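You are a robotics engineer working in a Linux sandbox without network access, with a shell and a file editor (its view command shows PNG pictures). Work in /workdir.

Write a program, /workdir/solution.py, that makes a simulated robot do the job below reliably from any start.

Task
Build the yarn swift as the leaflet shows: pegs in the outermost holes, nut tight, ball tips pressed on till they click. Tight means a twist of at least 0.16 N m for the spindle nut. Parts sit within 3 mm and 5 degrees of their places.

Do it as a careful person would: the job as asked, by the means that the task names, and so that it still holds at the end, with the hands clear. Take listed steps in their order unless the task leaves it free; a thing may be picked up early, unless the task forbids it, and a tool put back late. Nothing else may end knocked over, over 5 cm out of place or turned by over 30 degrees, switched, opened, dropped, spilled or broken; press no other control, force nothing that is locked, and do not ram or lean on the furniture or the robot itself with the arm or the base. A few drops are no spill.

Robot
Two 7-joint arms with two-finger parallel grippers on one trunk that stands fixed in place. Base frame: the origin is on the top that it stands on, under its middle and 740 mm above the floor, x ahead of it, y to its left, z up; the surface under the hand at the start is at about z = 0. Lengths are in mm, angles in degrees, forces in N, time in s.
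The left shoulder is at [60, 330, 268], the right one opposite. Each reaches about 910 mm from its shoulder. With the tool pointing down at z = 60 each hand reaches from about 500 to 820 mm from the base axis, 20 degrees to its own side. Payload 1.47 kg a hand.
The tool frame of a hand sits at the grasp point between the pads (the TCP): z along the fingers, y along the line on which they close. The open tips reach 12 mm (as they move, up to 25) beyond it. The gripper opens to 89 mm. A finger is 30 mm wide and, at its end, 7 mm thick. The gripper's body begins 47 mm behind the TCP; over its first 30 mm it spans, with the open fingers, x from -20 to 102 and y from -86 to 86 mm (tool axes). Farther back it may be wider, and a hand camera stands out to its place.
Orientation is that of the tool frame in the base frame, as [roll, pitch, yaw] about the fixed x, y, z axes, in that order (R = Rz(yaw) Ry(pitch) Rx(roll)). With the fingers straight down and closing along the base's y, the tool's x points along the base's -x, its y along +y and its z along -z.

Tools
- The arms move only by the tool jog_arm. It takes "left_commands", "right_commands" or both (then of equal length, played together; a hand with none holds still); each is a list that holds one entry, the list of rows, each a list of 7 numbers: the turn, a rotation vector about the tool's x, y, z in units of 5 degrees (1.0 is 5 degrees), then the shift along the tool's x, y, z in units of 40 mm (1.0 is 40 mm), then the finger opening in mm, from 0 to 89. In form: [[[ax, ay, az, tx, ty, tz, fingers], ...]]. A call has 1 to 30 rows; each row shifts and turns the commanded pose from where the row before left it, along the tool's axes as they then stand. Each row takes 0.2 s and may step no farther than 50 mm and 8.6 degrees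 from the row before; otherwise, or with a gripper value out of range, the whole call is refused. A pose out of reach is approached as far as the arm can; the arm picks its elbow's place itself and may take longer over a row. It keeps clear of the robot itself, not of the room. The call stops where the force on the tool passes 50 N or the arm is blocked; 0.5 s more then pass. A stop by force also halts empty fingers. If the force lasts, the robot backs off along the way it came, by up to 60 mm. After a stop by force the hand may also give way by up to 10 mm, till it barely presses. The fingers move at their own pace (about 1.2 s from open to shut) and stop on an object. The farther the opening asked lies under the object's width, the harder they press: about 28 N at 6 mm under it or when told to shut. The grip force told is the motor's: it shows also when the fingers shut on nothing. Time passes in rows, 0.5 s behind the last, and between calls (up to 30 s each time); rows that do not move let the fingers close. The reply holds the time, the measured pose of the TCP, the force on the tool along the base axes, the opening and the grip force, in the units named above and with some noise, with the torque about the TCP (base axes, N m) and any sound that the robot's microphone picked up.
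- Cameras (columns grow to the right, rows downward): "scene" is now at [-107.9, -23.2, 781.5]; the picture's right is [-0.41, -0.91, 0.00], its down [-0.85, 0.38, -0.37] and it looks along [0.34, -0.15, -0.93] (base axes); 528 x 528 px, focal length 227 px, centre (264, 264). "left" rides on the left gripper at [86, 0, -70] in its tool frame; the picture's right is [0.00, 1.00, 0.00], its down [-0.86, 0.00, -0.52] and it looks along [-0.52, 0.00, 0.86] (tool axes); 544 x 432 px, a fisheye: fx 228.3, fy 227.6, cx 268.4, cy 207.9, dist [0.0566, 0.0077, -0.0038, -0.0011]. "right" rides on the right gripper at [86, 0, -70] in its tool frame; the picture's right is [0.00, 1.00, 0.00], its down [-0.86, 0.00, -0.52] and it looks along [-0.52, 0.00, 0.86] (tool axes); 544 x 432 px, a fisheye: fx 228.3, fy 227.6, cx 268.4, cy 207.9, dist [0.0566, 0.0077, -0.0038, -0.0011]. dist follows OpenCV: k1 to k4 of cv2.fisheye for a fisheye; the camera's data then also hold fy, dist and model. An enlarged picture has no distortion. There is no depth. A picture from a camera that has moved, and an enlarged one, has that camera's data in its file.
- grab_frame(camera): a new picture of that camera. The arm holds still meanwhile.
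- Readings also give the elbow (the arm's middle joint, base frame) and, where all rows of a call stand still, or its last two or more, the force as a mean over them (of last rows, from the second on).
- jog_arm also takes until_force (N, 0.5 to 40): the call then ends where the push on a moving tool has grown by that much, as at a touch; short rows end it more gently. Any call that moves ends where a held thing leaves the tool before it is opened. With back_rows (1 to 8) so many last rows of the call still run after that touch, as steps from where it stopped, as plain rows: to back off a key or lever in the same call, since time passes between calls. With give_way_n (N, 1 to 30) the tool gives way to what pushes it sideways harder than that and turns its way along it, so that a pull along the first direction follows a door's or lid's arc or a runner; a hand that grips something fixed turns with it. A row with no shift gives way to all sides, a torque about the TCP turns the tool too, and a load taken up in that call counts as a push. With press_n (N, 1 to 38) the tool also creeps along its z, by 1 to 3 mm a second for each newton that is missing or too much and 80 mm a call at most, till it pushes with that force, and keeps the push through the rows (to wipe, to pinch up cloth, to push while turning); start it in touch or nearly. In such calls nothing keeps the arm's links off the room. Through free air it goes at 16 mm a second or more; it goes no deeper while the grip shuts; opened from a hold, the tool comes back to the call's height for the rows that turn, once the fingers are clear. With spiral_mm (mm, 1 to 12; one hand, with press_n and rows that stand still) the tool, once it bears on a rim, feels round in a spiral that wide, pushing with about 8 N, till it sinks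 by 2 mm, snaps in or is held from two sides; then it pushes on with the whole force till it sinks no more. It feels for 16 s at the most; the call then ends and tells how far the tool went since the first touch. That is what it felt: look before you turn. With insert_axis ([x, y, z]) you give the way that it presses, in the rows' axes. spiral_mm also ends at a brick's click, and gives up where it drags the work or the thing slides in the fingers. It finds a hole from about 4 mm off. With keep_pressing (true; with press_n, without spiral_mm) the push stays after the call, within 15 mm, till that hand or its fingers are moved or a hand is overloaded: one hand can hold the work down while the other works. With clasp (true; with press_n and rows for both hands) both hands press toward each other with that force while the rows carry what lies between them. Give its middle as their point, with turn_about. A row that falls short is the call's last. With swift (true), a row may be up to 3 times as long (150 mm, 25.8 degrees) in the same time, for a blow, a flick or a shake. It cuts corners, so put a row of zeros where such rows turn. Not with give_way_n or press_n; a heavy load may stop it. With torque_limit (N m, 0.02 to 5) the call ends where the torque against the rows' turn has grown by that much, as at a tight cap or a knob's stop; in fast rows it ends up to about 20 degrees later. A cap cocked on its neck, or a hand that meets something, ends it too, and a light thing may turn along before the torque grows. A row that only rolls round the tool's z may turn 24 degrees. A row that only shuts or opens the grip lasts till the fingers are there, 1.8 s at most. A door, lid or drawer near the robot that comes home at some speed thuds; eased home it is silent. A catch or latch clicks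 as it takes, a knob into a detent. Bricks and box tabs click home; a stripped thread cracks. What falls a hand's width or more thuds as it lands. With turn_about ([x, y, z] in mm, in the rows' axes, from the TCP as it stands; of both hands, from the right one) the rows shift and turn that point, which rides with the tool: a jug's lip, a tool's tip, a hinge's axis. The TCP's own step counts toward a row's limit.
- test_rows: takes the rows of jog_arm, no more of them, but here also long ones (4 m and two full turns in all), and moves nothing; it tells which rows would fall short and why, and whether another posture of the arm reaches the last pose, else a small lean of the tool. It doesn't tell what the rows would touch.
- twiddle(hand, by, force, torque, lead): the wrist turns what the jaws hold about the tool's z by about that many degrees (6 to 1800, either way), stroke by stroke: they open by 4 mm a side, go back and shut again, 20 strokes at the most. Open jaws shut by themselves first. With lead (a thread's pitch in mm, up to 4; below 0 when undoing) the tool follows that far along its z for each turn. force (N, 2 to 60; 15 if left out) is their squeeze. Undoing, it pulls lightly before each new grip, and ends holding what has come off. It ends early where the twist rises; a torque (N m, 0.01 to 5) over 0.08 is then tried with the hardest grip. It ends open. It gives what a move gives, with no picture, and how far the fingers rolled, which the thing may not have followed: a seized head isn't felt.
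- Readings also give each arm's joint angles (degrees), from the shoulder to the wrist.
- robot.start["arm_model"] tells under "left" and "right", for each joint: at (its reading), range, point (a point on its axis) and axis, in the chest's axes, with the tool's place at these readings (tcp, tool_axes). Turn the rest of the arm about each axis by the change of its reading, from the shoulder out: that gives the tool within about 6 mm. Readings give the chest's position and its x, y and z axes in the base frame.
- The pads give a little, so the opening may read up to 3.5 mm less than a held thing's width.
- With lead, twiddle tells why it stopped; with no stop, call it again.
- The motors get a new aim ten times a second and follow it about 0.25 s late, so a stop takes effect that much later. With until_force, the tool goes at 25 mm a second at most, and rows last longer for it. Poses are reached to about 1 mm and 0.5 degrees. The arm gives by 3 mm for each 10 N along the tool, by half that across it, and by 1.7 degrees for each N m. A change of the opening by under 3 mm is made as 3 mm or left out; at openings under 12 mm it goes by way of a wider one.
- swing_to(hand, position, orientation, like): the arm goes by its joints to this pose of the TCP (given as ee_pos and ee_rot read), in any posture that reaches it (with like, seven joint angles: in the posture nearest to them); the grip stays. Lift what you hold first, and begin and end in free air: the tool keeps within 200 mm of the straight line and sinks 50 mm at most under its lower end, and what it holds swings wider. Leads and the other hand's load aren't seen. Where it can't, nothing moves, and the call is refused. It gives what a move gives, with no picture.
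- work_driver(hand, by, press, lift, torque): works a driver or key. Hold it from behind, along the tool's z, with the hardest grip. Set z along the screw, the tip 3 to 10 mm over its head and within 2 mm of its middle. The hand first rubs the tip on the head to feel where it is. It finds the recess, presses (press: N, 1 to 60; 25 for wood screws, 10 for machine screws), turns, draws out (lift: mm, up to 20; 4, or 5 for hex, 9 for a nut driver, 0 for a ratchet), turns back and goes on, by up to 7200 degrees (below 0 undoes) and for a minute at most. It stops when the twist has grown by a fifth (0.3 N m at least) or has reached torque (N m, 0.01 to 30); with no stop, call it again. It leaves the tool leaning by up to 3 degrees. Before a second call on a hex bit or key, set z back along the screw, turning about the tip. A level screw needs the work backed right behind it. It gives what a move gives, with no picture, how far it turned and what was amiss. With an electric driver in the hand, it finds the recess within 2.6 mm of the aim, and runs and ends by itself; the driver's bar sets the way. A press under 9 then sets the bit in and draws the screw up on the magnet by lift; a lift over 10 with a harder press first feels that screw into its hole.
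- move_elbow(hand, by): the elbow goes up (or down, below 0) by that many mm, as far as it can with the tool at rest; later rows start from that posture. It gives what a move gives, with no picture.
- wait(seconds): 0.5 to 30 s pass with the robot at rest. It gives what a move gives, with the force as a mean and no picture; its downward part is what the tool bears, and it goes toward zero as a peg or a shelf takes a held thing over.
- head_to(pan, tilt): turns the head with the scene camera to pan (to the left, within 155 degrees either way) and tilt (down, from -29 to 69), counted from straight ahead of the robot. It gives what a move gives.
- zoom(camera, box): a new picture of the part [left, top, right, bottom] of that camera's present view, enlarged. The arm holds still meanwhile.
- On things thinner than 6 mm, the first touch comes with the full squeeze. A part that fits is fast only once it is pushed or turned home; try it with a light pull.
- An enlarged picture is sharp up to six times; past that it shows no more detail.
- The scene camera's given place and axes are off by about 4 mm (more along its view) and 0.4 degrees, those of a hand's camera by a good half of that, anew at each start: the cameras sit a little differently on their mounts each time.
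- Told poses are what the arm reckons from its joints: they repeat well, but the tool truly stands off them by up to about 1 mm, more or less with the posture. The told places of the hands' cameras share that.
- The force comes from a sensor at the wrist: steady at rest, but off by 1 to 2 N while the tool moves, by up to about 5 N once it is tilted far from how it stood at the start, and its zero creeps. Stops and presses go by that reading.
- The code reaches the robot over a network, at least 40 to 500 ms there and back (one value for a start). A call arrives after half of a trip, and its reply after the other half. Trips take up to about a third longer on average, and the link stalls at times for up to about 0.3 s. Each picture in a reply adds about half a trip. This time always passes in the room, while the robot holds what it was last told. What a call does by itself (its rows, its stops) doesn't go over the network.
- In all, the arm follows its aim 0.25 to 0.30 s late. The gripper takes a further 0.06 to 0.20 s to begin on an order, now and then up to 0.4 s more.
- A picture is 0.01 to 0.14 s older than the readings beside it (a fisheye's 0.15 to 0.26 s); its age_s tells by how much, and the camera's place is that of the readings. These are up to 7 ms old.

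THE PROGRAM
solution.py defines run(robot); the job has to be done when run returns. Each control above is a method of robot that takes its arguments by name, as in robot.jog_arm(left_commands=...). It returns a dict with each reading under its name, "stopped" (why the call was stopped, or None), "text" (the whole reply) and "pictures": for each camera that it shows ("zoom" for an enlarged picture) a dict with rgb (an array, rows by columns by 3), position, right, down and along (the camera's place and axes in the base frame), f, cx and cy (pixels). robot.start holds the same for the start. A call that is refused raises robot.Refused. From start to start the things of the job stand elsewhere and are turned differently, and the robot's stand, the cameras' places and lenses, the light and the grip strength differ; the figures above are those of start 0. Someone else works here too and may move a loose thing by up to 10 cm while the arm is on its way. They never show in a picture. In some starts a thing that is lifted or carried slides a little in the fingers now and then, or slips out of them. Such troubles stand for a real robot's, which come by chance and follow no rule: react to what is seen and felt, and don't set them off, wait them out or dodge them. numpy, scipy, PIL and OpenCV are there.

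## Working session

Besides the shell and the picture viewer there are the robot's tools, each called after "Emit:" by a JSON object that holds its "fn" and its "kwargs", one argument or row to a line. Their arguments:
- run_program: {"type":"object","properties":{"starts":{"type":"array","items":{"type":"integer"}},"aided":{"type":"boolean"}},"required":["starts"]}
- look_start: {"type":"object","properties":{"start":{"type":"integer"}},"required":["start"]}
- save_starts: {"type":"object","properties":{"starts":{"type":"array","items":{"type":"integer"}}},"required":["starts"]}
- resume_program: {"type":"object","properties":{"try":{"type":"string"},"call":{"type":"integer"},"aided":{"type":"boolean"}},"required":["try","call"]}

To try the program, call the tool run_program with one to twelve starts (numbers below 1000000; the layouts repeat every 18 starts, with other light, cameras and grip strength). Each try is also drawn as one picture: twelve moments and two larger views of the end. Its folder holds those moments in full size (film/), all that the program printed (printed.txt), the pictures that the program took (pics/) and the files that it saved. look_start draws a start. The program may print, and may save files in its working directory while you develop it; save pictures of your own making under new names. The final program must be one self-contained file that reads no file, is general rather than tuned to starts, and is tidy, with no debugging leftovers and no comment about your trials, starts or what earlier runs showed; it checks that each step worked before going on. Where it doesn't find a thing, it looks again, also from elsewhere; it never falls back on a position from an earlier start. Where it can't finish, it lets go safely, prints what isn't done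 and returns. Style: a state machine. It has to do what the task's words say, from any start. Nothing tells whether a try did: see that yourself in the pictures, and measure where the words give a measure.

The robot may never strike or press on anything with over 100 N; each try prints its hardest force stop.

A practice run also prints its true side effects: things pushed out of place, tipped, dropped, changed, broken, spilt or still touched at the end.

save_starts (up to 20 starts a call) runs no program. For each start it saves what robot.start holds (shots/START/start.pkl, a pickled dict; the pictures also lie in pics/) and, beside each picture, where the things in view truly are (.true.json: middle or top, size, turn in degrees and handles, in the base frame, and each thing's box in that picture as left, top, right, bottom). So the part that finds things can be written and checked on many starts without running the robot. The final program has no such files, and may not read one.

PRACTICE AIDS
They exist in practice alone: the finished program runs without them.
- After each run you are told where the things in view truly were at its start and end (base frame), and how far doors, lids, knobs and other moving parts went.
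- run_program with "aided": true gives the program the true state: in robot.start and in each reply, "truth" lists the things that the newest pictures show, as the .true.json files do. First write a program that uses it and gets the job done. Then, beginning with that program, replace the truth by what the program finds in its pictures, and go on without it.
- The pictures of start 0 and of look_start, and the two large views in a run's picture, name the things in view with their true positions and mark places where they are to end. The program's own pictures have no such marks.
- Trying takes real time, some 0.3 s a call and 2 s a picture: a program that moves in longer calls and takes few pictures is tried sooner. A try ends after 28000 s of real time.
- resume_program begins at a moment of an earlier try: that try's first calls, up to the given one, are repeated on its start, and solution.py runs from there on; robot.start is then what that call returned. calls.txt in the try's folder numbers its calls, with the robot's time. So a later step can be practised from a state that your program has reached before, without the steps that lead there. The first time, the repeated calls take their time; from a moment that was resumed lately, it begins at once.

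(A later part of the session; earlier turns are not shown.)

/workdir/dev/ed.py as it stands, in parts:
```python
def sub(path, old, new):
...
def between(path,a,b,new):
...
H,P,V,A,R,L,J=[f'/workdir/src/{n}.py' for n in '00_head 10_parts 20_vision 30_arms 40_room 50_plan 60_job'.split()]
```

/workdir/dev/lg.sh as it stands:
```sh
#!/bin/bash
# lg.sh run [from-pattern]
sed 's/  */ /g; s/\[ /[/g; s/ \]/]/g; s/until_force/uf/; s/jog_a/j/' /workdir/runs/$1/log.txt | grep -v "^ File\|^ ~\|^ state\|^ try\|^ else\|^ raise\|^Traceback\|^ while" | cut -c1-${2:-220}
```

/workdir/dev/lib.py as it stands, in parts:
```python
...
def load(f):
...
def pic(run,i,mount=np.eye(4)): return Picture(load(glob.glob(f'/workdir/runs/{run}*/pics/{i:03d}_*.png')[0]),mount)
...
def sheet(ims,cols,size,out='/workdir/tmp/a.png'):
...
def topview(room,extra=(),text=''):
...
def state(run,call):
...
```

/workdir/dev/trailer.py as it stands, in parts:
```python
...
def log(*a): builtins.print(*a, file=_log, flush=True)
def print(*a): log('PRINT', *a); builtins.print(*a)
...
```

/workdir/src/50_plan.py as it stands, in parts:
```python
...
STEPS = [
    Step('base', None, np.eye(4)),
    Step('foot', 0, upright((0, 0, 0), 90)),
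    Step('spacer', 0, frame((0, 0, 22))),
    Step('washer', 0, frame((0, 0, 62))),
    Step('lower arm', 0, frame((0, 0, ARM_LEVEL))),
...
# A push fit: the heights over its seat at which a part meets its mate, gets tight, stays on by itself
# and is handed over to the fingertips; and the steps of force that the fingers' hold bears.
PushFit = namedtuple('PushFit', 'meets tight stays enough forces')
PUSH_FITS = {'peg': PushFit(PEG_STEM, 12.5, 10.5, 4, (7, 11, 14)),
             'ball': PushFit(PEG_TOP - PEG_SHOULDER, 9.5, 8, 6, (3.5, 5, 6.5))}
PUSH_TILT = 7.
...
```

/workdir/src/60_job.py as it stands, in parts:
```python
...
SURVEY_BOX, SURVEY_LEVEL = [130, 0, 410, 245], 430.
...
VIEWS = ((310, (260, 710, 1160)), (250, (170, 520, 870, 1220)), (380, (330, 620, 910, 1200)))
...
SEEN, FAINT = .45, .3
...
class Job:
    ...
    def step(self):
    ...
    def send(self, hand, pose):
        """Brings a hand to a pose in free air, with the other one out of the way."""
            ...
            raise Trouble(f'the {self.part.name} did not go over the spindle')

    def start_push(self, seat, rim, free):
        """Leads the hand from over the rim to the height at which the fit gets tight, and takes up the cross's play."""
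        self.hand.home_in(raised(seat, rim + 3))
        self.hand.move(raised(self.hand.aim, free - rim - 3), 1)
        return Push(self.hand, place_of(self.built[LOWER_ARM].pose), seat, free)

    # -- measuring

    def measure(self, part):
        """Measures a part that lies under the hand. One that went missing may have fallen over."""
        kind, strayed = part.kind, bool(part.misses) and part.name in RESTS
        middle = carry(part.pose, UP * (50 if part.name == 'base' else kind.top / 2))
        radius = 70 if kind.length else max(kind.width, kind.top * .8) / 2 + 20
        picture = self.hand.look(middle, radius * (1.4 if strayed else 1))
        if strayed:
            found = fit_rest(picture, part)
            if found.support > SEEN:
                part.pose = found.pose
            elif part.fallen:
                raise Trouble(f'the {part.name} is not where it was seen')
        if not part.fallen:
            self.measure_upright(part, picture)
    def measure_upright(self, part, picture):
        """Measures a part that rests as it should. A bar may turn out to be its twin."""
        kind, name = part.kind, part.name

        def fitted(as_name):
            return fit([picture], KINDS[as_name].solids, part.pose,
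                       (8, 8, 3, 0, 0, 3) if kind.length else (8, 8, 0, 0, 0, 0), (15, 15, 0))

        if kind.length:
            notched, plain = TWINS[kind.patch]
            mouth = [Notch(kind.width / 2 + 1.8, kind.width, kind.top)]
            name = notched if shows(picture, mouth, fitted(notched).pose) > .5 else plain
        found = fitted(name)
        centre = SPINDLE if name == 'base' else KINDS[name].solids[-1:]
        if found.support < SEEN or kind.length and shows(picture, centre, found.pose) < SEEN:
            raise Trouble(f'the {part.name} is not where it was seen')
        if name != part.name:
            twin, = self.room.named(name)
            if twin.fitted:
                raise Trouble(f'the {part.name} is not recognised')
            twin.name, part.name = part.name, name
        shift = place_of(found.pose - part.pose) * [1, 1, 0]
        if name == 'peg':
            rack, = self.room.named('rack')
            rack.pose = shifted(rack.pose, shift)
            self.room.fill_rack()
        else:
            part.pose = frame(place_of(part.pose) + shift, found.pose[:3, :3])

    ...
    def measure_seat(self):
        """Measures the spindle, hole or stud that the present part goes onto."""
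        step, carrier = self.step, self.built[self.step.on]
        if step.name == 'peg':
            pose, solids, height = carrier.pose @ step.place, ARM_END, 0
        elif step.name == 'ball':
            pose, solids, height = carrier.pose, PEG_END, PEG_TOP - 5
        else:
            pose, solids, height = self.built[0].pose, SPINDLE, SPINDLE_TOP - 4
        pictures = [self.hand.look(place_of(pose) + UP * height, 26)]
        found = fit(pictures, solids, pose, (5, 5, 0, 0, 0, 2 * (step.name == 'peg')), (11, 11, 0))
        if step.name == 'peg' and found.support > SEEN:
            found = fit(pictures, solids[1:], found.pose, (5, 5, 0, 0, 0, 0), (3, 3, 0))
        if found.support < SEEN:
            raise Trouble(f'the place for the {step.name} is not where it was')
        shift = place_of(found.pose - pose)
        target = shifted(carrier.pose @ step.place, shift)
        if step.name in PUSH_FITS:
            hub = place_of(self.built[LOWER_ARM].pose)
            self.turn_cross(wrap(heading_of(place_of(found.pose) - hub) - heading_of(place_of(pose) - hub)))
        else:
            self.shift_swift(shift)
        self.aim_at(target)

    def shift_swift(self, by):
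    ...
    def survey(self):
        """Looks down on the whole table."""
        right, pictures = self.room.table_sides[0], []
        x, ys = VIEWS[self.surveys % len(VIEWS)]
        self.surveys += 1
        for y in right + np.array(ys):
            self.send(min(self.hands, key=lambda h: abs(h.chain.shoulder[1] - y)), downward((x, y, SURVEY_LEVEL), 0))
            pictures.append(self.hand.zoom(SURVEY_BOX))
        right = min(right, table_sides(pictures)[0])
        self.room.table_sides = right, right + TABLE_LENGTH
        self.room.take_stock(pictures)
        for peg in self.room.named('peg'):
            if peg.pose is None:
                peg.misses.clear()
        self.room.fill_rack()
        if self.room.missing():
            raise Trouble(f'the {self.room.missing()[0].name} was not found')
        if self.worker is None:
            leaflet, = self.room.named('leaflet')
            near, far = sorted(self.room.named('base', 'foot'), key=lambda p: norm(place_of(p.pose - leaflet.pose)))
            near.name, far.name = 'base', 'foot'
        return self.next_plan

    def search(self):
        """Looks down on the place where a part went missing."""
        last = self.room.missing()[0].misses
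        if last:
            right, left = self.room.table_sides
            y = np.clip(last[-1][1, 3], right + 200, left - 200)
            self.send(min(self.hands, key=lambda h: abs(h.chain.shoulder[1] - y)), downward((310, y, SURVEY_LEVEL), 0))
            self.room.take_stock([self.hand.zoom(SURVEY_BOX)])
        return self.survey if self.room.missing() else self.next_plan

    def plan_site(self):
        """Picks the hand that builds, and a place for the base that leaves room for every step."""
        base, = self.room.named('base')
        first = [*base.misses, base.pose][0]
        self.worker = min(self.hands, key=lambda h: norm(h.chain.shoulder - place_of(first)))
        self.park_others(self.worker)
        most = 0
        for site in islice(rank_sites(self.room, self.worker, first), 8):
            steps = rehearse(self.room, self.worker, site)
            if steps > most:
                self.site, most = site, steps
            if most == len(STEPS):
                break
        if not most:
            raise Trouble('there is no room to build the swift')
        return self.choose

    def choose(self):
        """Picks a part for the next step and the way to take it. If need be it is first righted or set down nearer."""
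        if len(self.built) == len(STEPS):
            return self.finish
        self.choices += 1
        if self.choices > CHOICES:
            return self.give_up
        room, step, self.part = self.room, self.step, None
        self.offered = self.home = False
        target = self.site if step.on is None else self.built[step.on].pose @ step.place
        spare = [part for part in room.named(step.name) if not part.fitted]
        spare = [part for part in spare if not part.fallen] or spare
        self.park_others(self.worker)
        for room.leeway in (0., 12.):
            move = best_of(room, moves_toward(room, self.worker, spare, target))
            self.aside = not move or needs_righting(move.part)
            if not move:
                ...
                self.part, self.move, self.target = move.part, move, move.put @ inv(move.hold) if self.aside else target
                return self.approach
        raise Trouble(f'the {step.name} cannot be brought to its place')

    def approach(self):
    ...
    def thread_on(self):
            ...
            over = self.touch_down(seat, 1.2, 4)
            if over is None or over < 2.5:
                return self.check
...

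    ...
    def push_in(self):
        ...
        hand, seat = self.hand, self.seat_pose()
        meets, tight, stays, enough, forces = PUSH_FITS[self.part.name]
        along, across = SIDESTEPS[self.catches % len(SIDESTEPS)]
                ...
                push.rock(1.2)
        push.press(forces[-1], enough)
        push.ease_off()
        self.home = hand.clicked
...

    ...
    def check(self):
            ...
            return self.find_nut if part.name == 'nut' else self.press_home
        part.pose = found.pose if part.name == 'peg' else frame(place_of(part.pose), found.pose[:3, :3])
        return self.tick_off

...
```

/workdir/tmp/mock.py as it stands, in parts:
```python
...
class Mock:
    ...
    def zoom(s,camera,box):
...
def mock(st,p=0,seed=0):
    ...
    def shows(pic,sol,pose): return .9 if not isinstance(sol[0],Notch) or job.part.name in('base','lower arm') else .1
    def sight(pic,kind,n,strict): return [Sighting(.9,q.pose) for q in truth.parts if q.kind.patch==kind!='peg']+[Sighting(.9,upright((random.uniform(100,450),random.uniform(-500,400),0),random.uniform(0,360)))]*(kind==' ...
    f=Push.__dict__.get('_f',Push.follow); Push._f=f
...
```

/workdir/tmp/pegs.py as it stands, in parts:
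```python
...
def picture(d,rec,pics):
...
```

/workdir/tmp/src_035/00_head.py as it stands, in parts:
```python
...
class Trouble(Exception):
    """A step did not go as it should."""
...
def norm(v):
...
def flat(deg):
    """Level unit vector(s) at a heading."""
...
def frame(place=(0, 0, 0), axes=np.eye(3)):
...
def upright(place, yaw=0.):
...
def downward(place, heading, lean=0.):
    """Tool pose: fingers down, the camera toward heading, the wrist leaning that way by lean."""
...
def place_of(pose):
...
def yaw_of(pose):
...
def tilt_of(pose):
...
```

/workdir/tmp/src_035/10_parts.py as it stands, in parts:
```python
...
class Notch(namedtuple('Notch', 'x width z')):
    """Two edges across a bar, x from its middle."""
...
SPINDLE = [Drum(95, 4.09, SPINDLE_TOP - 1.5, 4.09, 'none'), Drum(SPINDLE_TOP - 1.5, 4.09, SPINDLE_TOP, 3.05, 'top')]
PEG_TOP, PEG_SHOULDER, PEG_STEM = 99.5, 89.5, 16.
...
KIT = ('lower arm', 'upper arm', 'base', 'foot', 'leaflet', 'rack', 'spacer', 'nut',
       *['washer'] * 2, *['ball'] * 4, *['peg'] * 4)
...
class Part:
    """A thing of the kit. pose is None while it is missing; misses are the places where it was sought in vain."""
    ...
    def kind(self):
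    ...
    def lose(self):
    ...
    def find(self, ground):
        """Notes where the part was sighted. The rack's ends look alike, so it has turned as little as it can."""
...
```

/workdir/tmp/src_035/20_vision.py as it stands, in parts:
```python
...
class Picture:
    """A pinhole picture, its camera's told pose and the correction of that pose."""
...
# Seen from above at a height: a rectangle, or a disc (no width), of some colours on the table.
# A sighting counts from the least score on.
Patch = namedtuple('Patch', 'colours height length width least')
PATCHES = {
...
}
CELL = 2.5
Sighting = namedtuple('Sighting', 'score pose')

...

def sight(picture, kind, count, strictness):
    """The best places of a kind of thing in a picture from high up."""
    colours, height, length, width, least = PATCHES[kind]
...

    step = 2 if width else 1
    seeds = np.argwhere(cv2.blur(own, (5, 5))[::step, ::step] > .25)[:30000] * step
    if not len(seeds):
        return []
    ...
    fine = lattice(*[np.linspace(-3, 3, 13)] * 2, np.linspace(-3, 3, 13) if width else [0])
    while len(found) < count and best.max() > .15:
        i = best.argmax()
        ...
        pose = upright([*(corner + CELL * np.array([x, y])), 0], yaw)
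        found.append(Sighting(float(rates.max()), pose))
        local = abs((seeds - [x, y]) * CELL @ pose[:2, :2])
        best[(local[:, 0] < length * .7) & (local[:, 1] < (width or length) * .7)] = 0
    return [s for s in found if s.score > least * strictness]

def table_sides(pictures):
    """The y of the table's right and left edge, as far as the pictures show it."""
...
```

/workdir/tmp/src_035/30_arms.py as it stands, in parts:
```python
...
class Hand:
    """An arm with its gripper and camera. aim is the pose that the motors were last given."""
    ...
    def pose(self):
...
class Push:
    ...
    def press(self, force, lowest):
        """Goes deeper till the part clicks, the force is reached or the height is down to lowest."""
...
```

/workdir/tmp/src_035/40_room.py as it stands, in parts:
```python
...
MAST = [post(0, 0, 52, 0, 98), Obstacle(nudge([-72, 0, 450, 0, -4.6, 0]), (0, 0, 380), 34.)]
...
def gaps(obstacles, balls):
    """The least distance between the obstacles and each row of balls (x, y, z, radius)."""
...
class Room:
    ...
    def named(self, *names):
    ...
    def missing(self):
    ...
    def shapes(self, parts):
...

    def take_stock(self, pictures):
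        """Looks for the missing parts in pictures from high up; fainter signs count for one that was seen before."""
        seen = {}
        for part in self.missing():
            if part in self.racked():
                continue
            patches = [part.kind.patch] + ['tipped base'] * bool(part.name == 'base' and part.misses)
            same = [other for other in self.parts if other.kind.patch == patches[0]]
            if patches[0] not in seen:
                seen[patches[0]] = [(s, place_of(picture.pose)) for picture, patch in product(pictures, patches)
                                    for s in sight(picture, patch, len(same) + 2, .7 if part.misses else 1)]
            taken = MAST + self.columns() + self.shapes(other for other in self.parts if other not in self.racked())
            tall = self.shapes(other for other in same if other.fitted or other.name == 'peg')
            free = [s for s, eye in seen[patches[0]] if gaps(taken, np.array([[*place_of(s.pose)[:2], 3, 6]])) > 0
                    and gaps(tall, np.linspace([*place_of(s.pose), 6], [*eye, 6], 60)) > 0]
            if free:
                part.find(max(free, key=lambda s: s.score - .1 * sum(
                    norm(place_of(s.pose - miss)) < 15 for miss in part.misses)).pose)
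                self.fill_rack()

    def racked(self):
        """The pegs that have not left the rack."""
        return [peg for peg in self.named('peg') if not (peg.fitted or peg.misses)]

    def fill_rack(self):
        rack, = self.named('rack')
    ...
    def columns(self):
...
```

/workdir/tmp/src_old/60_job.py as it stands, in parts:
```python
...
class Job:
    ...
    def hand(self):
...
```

View /workdir/tmp/a.png

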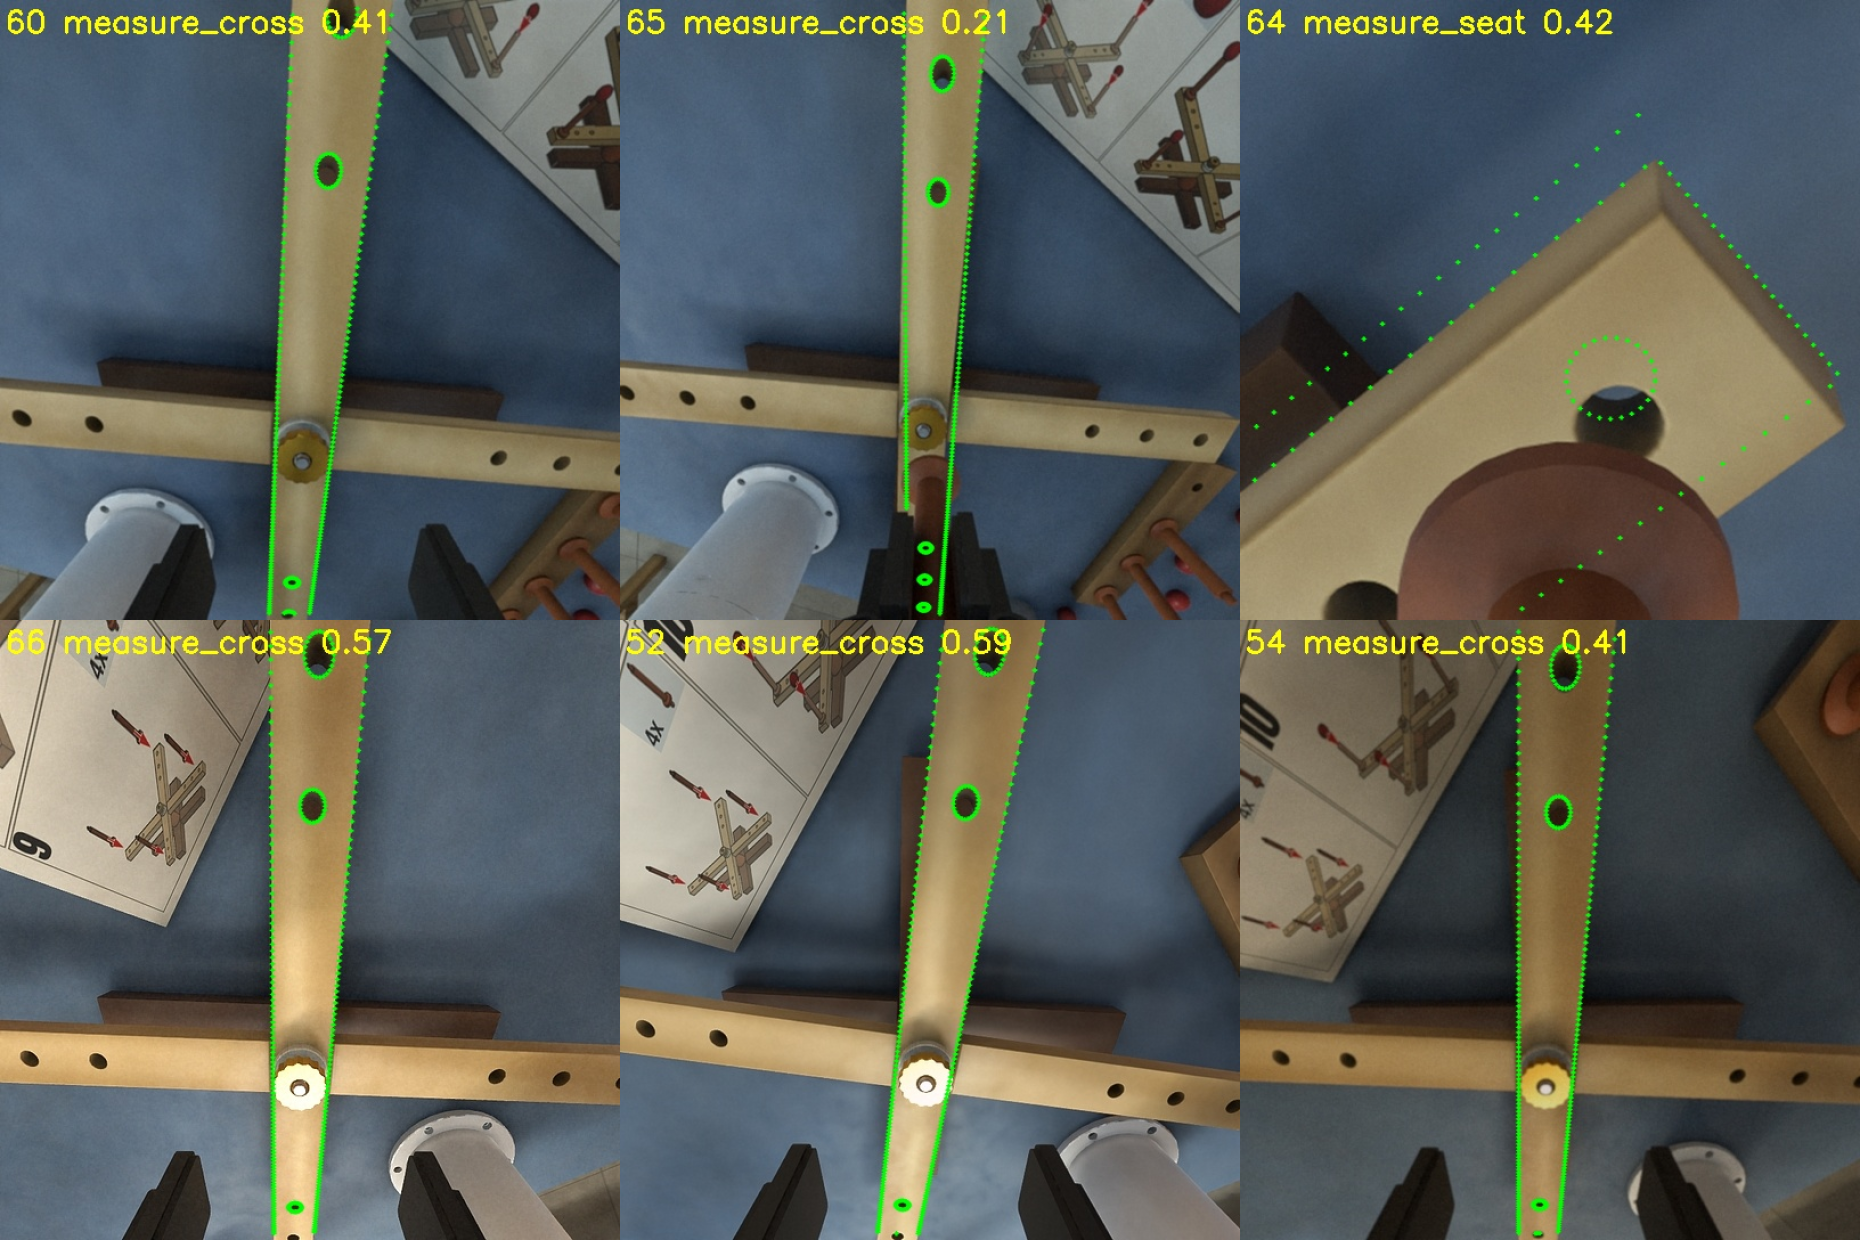

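```bash
cd /workdir && for d in runs/036_* runs/033_*; do dev/lg.sh $(basename $d) 170 | sed -n '/STATE check call .* built 7 nut/,/STATE \(approach\|square\)/p' | grep "fit" | tr '\n' ' '; echo; done | grep .
```

```text
 fit 53 check sup 0.68 n 129 at [292.8 -230.2 98.] d [-0.5 0.6 0.] [0. 0. 0.]  fit 54 measure_cross sup 0.41 n 274 at [292.1 -231. 70.] d [-0.4 0.8 0.] [0. 0. -0.] 
 fit 51 check sup 0.76 n 137 at [300.5 -267.3 98.] d [1.3 0.2 0.] [0. 0. 0.]  fit 52 measure_cross sup 0.59 n 288 at [300.5 -265.7 70.] d [-0.8 -0.1 0.] [0. 0. -0.2] 
 fit 61 check sup 0.67 n 132 at [296.3 361.8 98.] d [0. -0.9 0.] [0. 0. 0.]  fit 62 measure_cross sup 0.44 n 300 at [297.3 362.5 70.] d [0.3 -0.5 0.] [0. 0. -0.1] 
 fit 65 check sup 0.73 n 129 at [270.6 -291.1 98.] d [-2.7 -0. 0.] [0. 0. 0.]  fit 66 measure_cross sup 0.57 n 286 at [269.2 -290.8 70.] d [-1.4 2.1 0.] [0. 0. -0.5] 
 fit 81 check sup 0.70 n 132 at [279.4 -283.9 98.] d [-0.3 1.3 0.] [0. 0. 0.]  fit 82 measure_cross sup 0.50 n 305 at [279.7 -284.7 70.] d [0.8 -0.4 0.] [0. 0. 0.3] 
 fit 54 check sup 0.73 n 129 at [291.8 329.3 98.] d [-0.8 0.2 0.] [0. 0. 0.]  fit 55 measure_cross sup 0.49 n 309 at [291.4 329.5 70.] d [-0.2 0.7 0.] [0. 0. -0.5] 
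 fit 59 check sup 0.71 n 129 at [262.4 245.4 98.] d [-4.2 0.7 0.] [0. 0. 0.]  fit 60 measure_cross sup 0.41 n 286 at [262.9 244.6 70.] d [0.6 3.3 0.] [0. 0. -1.2] 
 fit 53 check sup 0.74 n 128 at [301.8 295.8 98.] d [-0.3 -0.8 0.] [0. 0. 0.]  fit 54 measure_cross sup 0.41 n 294 at [301.2 296.1 70.] d [-1.4 0.1 0.] [0. 0. 0.1] 
 fit 59 check sup 0.70 n 134 at [273.3 -387. 98.] d [-0.1 0.2 0.] [0. 0. 0.]  fit 60 measure_cross sup 0.46 n 304 at [272.7 -386.2 70.] d [-0. 1.1 0.] [0. 0. -0.4] 
 fit 369 check sup 0.73 n 131 at [301.6 207. 98.] d [-0.1 1.1 0.] [0. 0. 0.]  fit 370 measure_cross sup 0.43 n 291 at [301.4 206.8 70.] d [0.8 0.1 0.] [0. 0. 0.1] 
 fit 60 check sup 0.74 n 94 at [276.7 328.1 98.] d [-1. -0.5 0.] [0. 0. 0.]  fit 61 measure_cross sup 0.53 n 287 at [277. 328. 70.] d [-0.4 0.7 0.] [0. 0. -0.] 
 fit 53 check sup 0.87 n 100 at [322. -284.8 98.] d [-1.1 -0.8 0.] [0. 0. 0.]  fit 54 measure_cross sup 0.47 n 279 at [322.7 -285.2 70.] d [-0.6 0.3 0.] [0. 0. 0.1] 
 fit 53 check sup 0.90 n 96 at [271.7 -307.5 98.] d [-0.5 -0.4 0.] [0. 0. 0.]  fit 54 measure_cross sup 0.47 n 308 at [270.9 -307.6 70.] d [-0.9 -0.2 0.] [0. 0. -0.] 
 fit 54 check sup 0.79 n 99 at [276.4 369.2 98.] d [-0.4 -0.2 0.] [0. 0. 0.]  fit 55 measure_cross sup 0.55 n 295 at [275.9 368. 70.] d [-1.4 0. 0.] [0. 0. 0.3] 
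 fit 53 check sup 0.97 n 99 at [271.6 -296.6 98.] d [-0.6 0.5 0.] [0. 0. 0.]  fit 54 measure_cross sup 0.51 n 290 at [270.2 -295.7 70.] d [-1.2 0.4 0.] [0. 0. -0.] 
 fit 52 check sup 0.80 n 90 at [318. 203.3 98.] d [-1.2 0.4 0.] [0. 0. 0.]  fit 53 measure_cross sup 0.46 n 289 at [317.6 204.4 70.] d [-0.8 1.5 0.] [0. 0. -0.5] 
 fit 55 check sup 0.83 n 90 at [275.1 265.4 98.] d [-1.3 1.6 0.] [0. 0. 0.]  fit 56 measure_cross sup 0.46 n 298 at [274.6 264.6 70.] d [0.7 0.8 0.] [0. 0. 0.] 
 fit 57 check sup 0.90 n 101 at [244.2 -260.2 98.] d [-0.2 0.5 0.] [0. 0. 0.]  fit 58 measure_cross sup 0.57 n 303 at [243.1 -258.9 70.] d [-1.2 0.7 0.] [0. 0. 0.] 
 fit 56 check sup 0.93 n 99 at [264.4 241.7 98.] d [0.4 -1.6 0.] [0. 0. 0.]  fit 57 measure_cross sup 0.47 n 297 at [264.3 240.6 70.] d [-2.2 -1.3 0.] [0. 0. 0.1] 
 fit 52 check sup 0.79 n 90 at [277. -233.8 98.] d [1. -0.4 0.] [0. 0. 0.]  fit 53 find_nut sup 0.77 n 90 at [277. -233.9 97.9] d [0.9 -0.4 -6.1] [0. 0. 0.]  fit 54 check sup 0.90 n 90 at [277.2 -235.4 98.] d [-0.5 -1.1 0.] [0. 0. 0.]  fit 55 measure_cross sup 0.47 n 456 at [276.6 -234. 70.] d [-0.1 0.6 0.] [0. 0. -0.4] 
 fit 68 check sup 0.80 n 107 at [298.6 202.4 98.] d [-1.9 -5. 0.] [0. 0. 0.]  fit 69 measure_cross sup 0.40 n 300 at [300.8 203. 70.] d [-2.8 1.3 0.] [0. 0. -0.2] 
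```

```bash
cd /workdir && rm -rf tmp/src_036 && cp -r src tmp/src_036 && cat > tmp/ed1.py <<'E'
exec(open('/workdir/dev/ed.py').read())
sub(J,"""            mouth = [Notch(kind.width / 2 + 1.8, kind.width, kind.top)]
            name = notched if shows(picture, mouth, fitted(notched).pose) > .5 else plain
""","""            sign = SPINDLE if notched == 'base' else [Notch(kind.width / 2 + 1.8, kind.width, kind.top)]
            name = notched if shows(picture, sign, fitted(notched).pose) > FAINT else plain
""")
# sightings
sub(V,'''def sight(picture, kind, count, strictness):
    """The best places of a kind of thing in a picture from high up."""''','''def sight(picture, kind):
    """The likely places of a kind of thing in a picture from high up."""''')
sub(V,"""# A sighting counts from the least score on.
Patch = namedtuple('Patch', 'colours height length width least')""","""# A sighting's score is told as a share of the least that counts as clear.
Patch = namedtuple('Patch', 'colours height length width least')""")
sub(V,"CELL = 2.5\n","CELL, DIM = 2.5, .7\n")
sub(V,"""    step = 2 if width else 1
    seeds = np.argwhere(cv2.blur(own, (5, 5))[::step, ::step] > .25)[:30000] * step
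""","""    step, span = 2 if width else 1, int(((width or length) * 1.2 + 24) / CELL)
    likely = (cv2.blur(own, (5, 5)) > .25) & (cv2.blur(around, (span, span)) > .1)
    seeds = np.argwhere(likely[::step, ::step])[:30000] * step
""")
sub(V,"while len(found) < count and best.max() > .15:","while len(found) < 12 and best.max() > .15:")
sub(V,"Sighting(float(rates.max()), pose)","Sighting(float(rates.max()) / least, pose)")
sub(V,"return [s for s in found if s.score > least * strictness]","return [s for s in found if s.score > DIM]")
between(R,"    def take_stock(self, pictures):","    def racked(self):",'''    def take_stock(self, pictures):
        """Looks for the missing parts in pictures from high up.

        Where these show the whole table, dim signs count for a part that was seen before.
        """
        seen, robot = {}, MAST + self.columns()
        for part in self.missing():
            if part in self.racked():
                continue
            patches = [part.kind.patch] + ['tipped base'] * bool(part.name == 'base' and part.misses)
            if patches[0] not in seen:
                seen[patches[0]] = [(s, place_of(picture.pose)) for picture, patch in product(pictures, patches)
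                                    for s in sight(picture, patch)]
            taken = robot + self.shapes(other for other in self.parts if other not in self.racked())
            alike = robot + self.shapes(other for other in self.parts if other.name == 'leaflet' or
                                        other.kind.patch == patches[0] and (other.fitted or other.name == 'peg'))
            free = [s._replace(score=s.score - .12 * sum(norm(place_of(s.pose - miss)) < 15 for miss in part.misses))
                    for s, eye in seen[patches[0]] if gaps(taken, np.array([[*place_of(s.pose)[:2], 3, 6]])) > 0
                    and gaps(alike, np.linspace([*place_of(s.pose), 6], [*eye, 6], 60)) > 0]
            best = max(free, key=lambda s: s.score, default=None)
            if best and best.score > (DIM if part.misses and len(pictures) > 1 else 1):
                part.find(best.pose)
                self.fill_rack()

''')
E
cat dev/ed.py; python3 tmp/ed1.py; grep -n "alike" src/*.py
```

```text
def sub(path, old, new):
    s=open(path).read(); assert s.count(old)==1,(path,old[:60],s.count(old)); open(path,'w').write(s.replace(old,new))
def between(path,a,b,new):
    s=open(path).read(); i=s.index(a); j=s.index(b,i); open(path,'w').write(s[:i]+new+s[j:])
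H,P,V,A,R,L,J=[f'/workdir/src/{n}.py' for n in '00_head 10_parts 20_vision 30_arms 40_room 50_plan 60_job'.split()]
src/10_parts.py:128:# Bars that look alike from afar; the first has its notch up.
src/10_parts.py:176:        """Notes where the part was sighted. The rack's ends look alike, so it has turned as little as it can."""
src/40_room.py:141:            alike = robot + self.shapes(other for other in self.parts if other.name == 'leaflet' or
src/40_room.py:145:                    and gaps(alike, np.linspace([*place_of(s.pose), 6], [*eye, 6], 60)) > 0]
src/50_plan.py:86:def alike(part):
src/50_plan.py:115:    stops holds these poses and, alike, the others that it passes on the same errand.
src/50_plan.py:142:        picks, puts = alike(part) @ hold, targets @ hold
src/50_plan.py:224:            move = best_of(room, moves_for(room, hand, part, alike(landing), steep=True))
```

```bash
cd /workdir && cat > tmp/ed2.py <<'E'
exec(open('/workdir/dev/ed.py').read())
sub(R,"""            alike = robot + self.shapes(other for other in self.parts if other.name == 'leaflet' or
                                        other.kind.patch == patches[0] and (other.fitted or other.name == 'peg'))
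""","""            tall = robot + self.shapes(other for other in self.parts if other.name == 'leaflet'
                                       or other.kind.patch == patches[0] and (other.fitted or other.name == 'peg'))
""")
sub(R,"and gaps(alike, np","and gaps(tall, np")
between(J,"    def search(self):","    def plan_site(self):",'''    def search(self):
        """Looks down on the place where the hand was when a part went missing."""
        right, left = self.room.table_sides
        self.room.take_stock([self.look_down(310, np.clip(self.hand.pose[1, 3], right + 200, left - 200))])
        return self.survey if self.room.missing() else self.next_plan

''')
sub(J,"""        right, pictures = self.room.table_sides[0], []
        x, ys = VIEWS[self.surveys % len(VIEWS)]
        self.surveys += 1
        for y in right + np.array(ys):
            self.send(min(self.hands, key=lambda h: abs(h.chain.shoulder[1] - y)), downward((x, y, SURVEY_LEVEL), 0))
            pictures.append(self.hand.zoom(SURVEY_BOX))
""","""        right, (x, ys) = self.room.table_sides[0], VIEWS[self.surveys % len(VIEWS)]
        self.surveys += 1
        pictures = [self.look_down(x, right + y) for y in ys]
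""")
sub(J,"""    # -- measuring

""",'''    # -- measuring

    def look_down(self, x, y):
        """A wide picture of the table from high over a place."""
        self.send(min(self.hands, key=lambda h: abs(h.chain.shoulder[1] - y)), downward((x, y, SURVEY_LEVEL), 0))
        return self.hand.zoom(SURVEY_BOX)

''')
sub(J,"""                return self.approach
        raise Trouble(f'the {step.name} cannot be brought to its place')""","""                return self.approach
        self.part = spare[self.troubles % len(spare)]
        raise Trouble(f'the {step.name} cannot be brought to its place from where it seems to lie')""")
sub(J,"""        if self.room.missing():
            return self.search
""","""        if self.worker and self.room.missing():
            return self.search
""")
sub(J,"if over is None or over < 2.5:","if over is None or over < (2.5 if self.part.kind.length else 7):")
sub(J,"""        part.pose = found.pose if part.name == 'peg' else frame(place_of(part.pose), found.pose[:3, :3])
""","""        if part.name == 'nut':
            self.shift_swift(place_of(found.pose - part.pose))
        part.pose = found.pose if part.name in ('peg', 'nut') else frame(place_of(part.pose), found.pose[:3, :3])
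""")
sub(J,"(step.name == 'peg')), (11, 11, 0))","(step.name == 'peg')), (13, 13, 0))")
sub(L,"""# and is handed over to the fingertips; and the steps of force that the fingers' hold bears.
PushFit = namedtuple('PushFit', 'meets tight stays enough forces')
PUSH_FITS = {'peg': PushFit(PEG_STEM, 12.5, 10.5, 4, (7, 11, 14)),
             'ball': PushFit(PEG_TOP - PEG_SHOULDER, 9.5, 8, 6, (3.5, 5, 6.5))}""","""# and is handed over to the fingertips; the steps of force that lead it in, and the most that the fingers' hold bears.
PushFit = namedtuple('PushFit', 'meets tight stays enough forces firm')
PUSH_FITS = {'peg': PushFit(PEG_STEM, 12.5, 10.5, 4, (7, 11, 14), 14),
             'ball': PushFit(PEG_TOP - PEG_SHOULDER, 9.5, 8, 4.5, (3.5, 5, 6.5), 10)}""")
sub(J,"meets, tight, stays, enough, forces = ","meets, tight, stays, enough, forces, firm = ")
sub(J,"        push.press(forces[-1], enough)\n","        push.press(forces[-1] if push.height > stays else firm, enough)\n")
E
python3 tmp/ed2.py; sed -i 's/def sight(pic,kind,n,strict): return \[Sighting(.9,q.pose)/def sight(pic,kind): return [Sighting(1.3,q.pose)/; s/\[Sighting(.9,upright((random/[Sighting(1.3,upright((random/' tmp/mock.py
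sed -i "s/def shows(pic,sol,pose): return .*/def shows(pic,sol,pose): return .9 if not (isinstance(sol[0],Notch) or sol is SPINDLE) or job.part.name in('base','lower arm') else .1/" tmp/mock.py
cat > tmp/t1.py <<'E'
exec(open('dev/lib.py').read())
job=state('036_start45',205)
w=[p for p in job.room.named('washer') if not p.fitted][0]; print(w.pose[:3,3],[place_of(m) for m in w.misses]); 
print(sorted(glob.glob('runs/036_start45/pics/2*.png')))
for i in (226,231,234,236):
    t=time.time(); P=pic('036_start45',i); print(i,place_of(P.pose),[(round(s.score,2),place_of(s.pose)[:2].round().tolist()) for s in sight(P,'washer')],time.time()-t)
for ids in ((226,),(231,234,236),(234,)):
    w.pose=None; job.room.take_stock([pic('036_start45',i) for i in ids]); print(ids,w.pose is not None and w.pose[:3,3])
E
python3 tmp/t1.py
```

```text
[ -14.3  -304.59    0.  ] [array([ 112.76, -140.74,    0.  ])]
['runs/036_start45/pics/202_zoom.png', 'runs/036_start45/pics/207_zoom.png', 'runs/036_start45/pics/214_zoom.png', 'runs/036_start45/pics/224_zoom.png', 'runs/036_start45/pics/226_zoom.png', 'runs/036_start45/pics/231_zoom.png', 'runs/036_start45/pics/234_zoom.png', 'runs/036_start45/pics/236_zoom.png']
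226 [ 336.2 -238.3  500.4] [(0.9, [99.0, -299.0]), (0.89, [57.0, -279.0]), (0.88, [34.0, -284.0]), (0.84, [-14.0, -305.0]), (0.81, [108.0, -325.0]), (0.8, [11.0, -299.0]), (0.73, [105.0, -345.0]), (0.72, [524.0, 10.0]), (0.89, [77.0, -282.0]), (0.72, [-30.0, -309.0])] 0.1086883544921875
231 [335.4 110.  499.5] [(1.14, [333.0, 122.0]), (0.93, [98.0, 307.0]), (0.92, [79.0, 290.0]), (0.89, [56.0, 284.0]), (0.88, [20.0, 295.0]), (0.87, [101.0, 358.0]), (0.87, [106.0, 336.0]), (0.8, [107.0, -312.0]), (0.8, [90.0, -288.0]), (0.8, [81.0, 380.0]), (0.79, [95.0, -368.0]), (0.79, [110.0, -332.0])] 0.10508561134338379
234 [335.7 460.1 499.4] [(0.97, [334.0, 120.0]), (0.89, [100.0, 356.0]), (0.88, [54.0, 382.0]), (0.87, [30.0, 376.0]), (0.86, [81.0, 377.0]), (0.82, [107.0, 332.0]), (0.82, [-11.0, 348.0]), (0.82, [95.0, 302.0]), (0.75, [63.0, 283.0]), (0.8, [10.0, 357.0])] 0.08419680595397949
236 [335.3 810.1 500.2] [(0.9, [97.0, 362.0]), (0.89, [60.0, 381.0]), (0.85, [16.0, 354.0]), (0.86, [44.0, 379.0]), (0.81, [109.0, 327.0]), (0.77, [50.0, 308.0]), (0.76, [63.0, 332.0]), (0.74, [-15.0, 318.0]), (0.75, [33.0, 290.0]), (0.74, [10.0, 336.0]), (0.76, [45.0, 327.0]), (0.71, [26.0, 310.0])] 0.0847024917602539
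(226,) False
(231, 234, 236) [333.12 121.88   0.  ]
(234,) False
```

```bash
cd /workdir && sed -i 's/while len(found) < 12 and best.max() > .15:/while len(found) < 30 and best.max() > .15:/' src/20_vision.py && cat > tmp/t1.py <<'E'
exec(open('dev/lib.py').read())
job=state('036_start45',205)
w=[p for p in job.room.named('washer') if not p.fitted][0]
print('rack',job.room.named('rack')[0].pose[:3,3],yaw_of(job.room.named('rack')[0].pose))
for xy in ((333,122),(333,115)):
    w.pose=upright((*xy,0)); job.parked={'left','right'}; job.choices=0; t=time.time()
    try: job.choose(); m=job.move; print(m.hand.name,job.aside,m.score,place_of(m.pick),yaw_of(m.pick),tilt_of(m.pick),time.time()-t)
    except Trouble as e: print(e)
# regression on first surveys
for d in sorted(glob.glob('runs/03[36]_*')):
    run=d[5:]; L=open(d+'/log.txt').read()
    import re
    c=int(re.search(r'STATE plan_site call (\d+)',L).group(1)); job=state(run,c); old=job.room.parts
    fs=sorted(glob.glob(d+'/pics/*zoom.png'))[:3]; pics=[Picture(load(f)) for f in fs]
    job.room.parts=[Part(n) for n in KIT]; t=time.time(); job.room.take_stock(pics); job.room.fill_rack()
    worst=max(min([norm(place_of(p.pose-q.pose)) for q in job.room.parts if q.pose is not None and q.kind.patch==p.kind.patch],default=999) for p in old)
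    print(run,c,'missing',[p.name for p in job.room.missing()],'worst %.1f'%worst,'%.1fs'%(time.time()-t))
E
python3 tmp/t1.py
```

```text
rack [257.77  86.28   0.  ] 170.44594594594594
left False 7.487114534293898 [333.78 124.91  27.34] 75.0 172.99999999999997 0.06997203826904297
the washer cannot be brought to its place from where it seems to lieTraceback (most recent call last):
  File "/workdir/tmp/t1.py", line 13, in <module>
    c=int(re.search(r'STATE plan_site call (\d+)',L).group(1)); job=state(run,c); old=job.room.parts
                                                                    ~~~~~^^^^^^^
  File "<string>", line 48, in state
TypeError: Move.__new__() missing 2 required positional arguments: 'pick' and 'put'
```

```bash
cd /workdir && cat > tmp/near.py <<'E'
# a small part lies close by another thing: can it be planned?
exec(open('dev/lib.py').read())
import re
rng=np.random.default_rng(1)
keep=[]
for b in map(int,sys.argv[1:]):
  ok=n=0
  for d in sorted(glob.glob('runs/036_*')):
    m=re.search(rf'STATE choose call (\d+) built {b} ',open(d+'/log.txt').read())
    if not m: continue
    fn=f'{d}/state_{int(m.group(1)):04d}.pkl'
    for k in range(3):
        job=state(d[5:],int(m.group(1))); room=job.room; job.send=lambda *a:None
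        for h in job.hands:
            h.load=None
            if h.name not in job.parked:
                def swing(s,goal,joints):
                    s.readings[s.name+'_joint angles']=joints; s.readings[s.name+'_ee_pos']=place_of(goal); s.readings[s.name+'_ee_rot']=Rot.from_matrix(goal[:3,:3]).as_euler('xyz',degrees=True); s.aim=goal
                Hand.swing=swing
        name=STEPS[b].name; spare=[p for p in room.named(name) if not p.fitted]; p=spare[0]
        room.parts=[q for q in room.parts if q not in spare[1:]]
        others=room.shapes(q for q in room.parts if q is not p and q.name!='leaflet')
        for t in range(5000):
            c=(place_of(p.pose)+(place_of(job.site)-place_of(p.pose))*rng.uniform(0,1))*[1,1,0]+flat(rng.uniform(0,360))*rng.uniform(0,80)
            B=np.array([[*c[:2],3,p.kind.width/2]])
            if 0<gaps(others,B)<6 and gaps(MAST+room.columns()+room.shapes(room.named('leaflet')),B)>20: break
        else: continue
        p.lose(); p.pose=upright(c); job.choices=0; n+=1
        try: job.choose(); ok+=1
        except Trouble as e: keep.append(topview(room,text=f'{d[-2:]} {name} {c[:2].round()}'))
  print(b,name,ok,'of',n,flush=True)
if keep: sheet(keep[:15],3,620)
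E
time python3 tmp/near.py 2 3 6 7 15
```

```text
2 spacer 33 of 33
3 washer 27 of 33
6 washer 15 of 33
7 nut 13 of 30
15 ball 8 of 30
real	3m27.826s
user	3m22.845s
sys	0m0.174s
```

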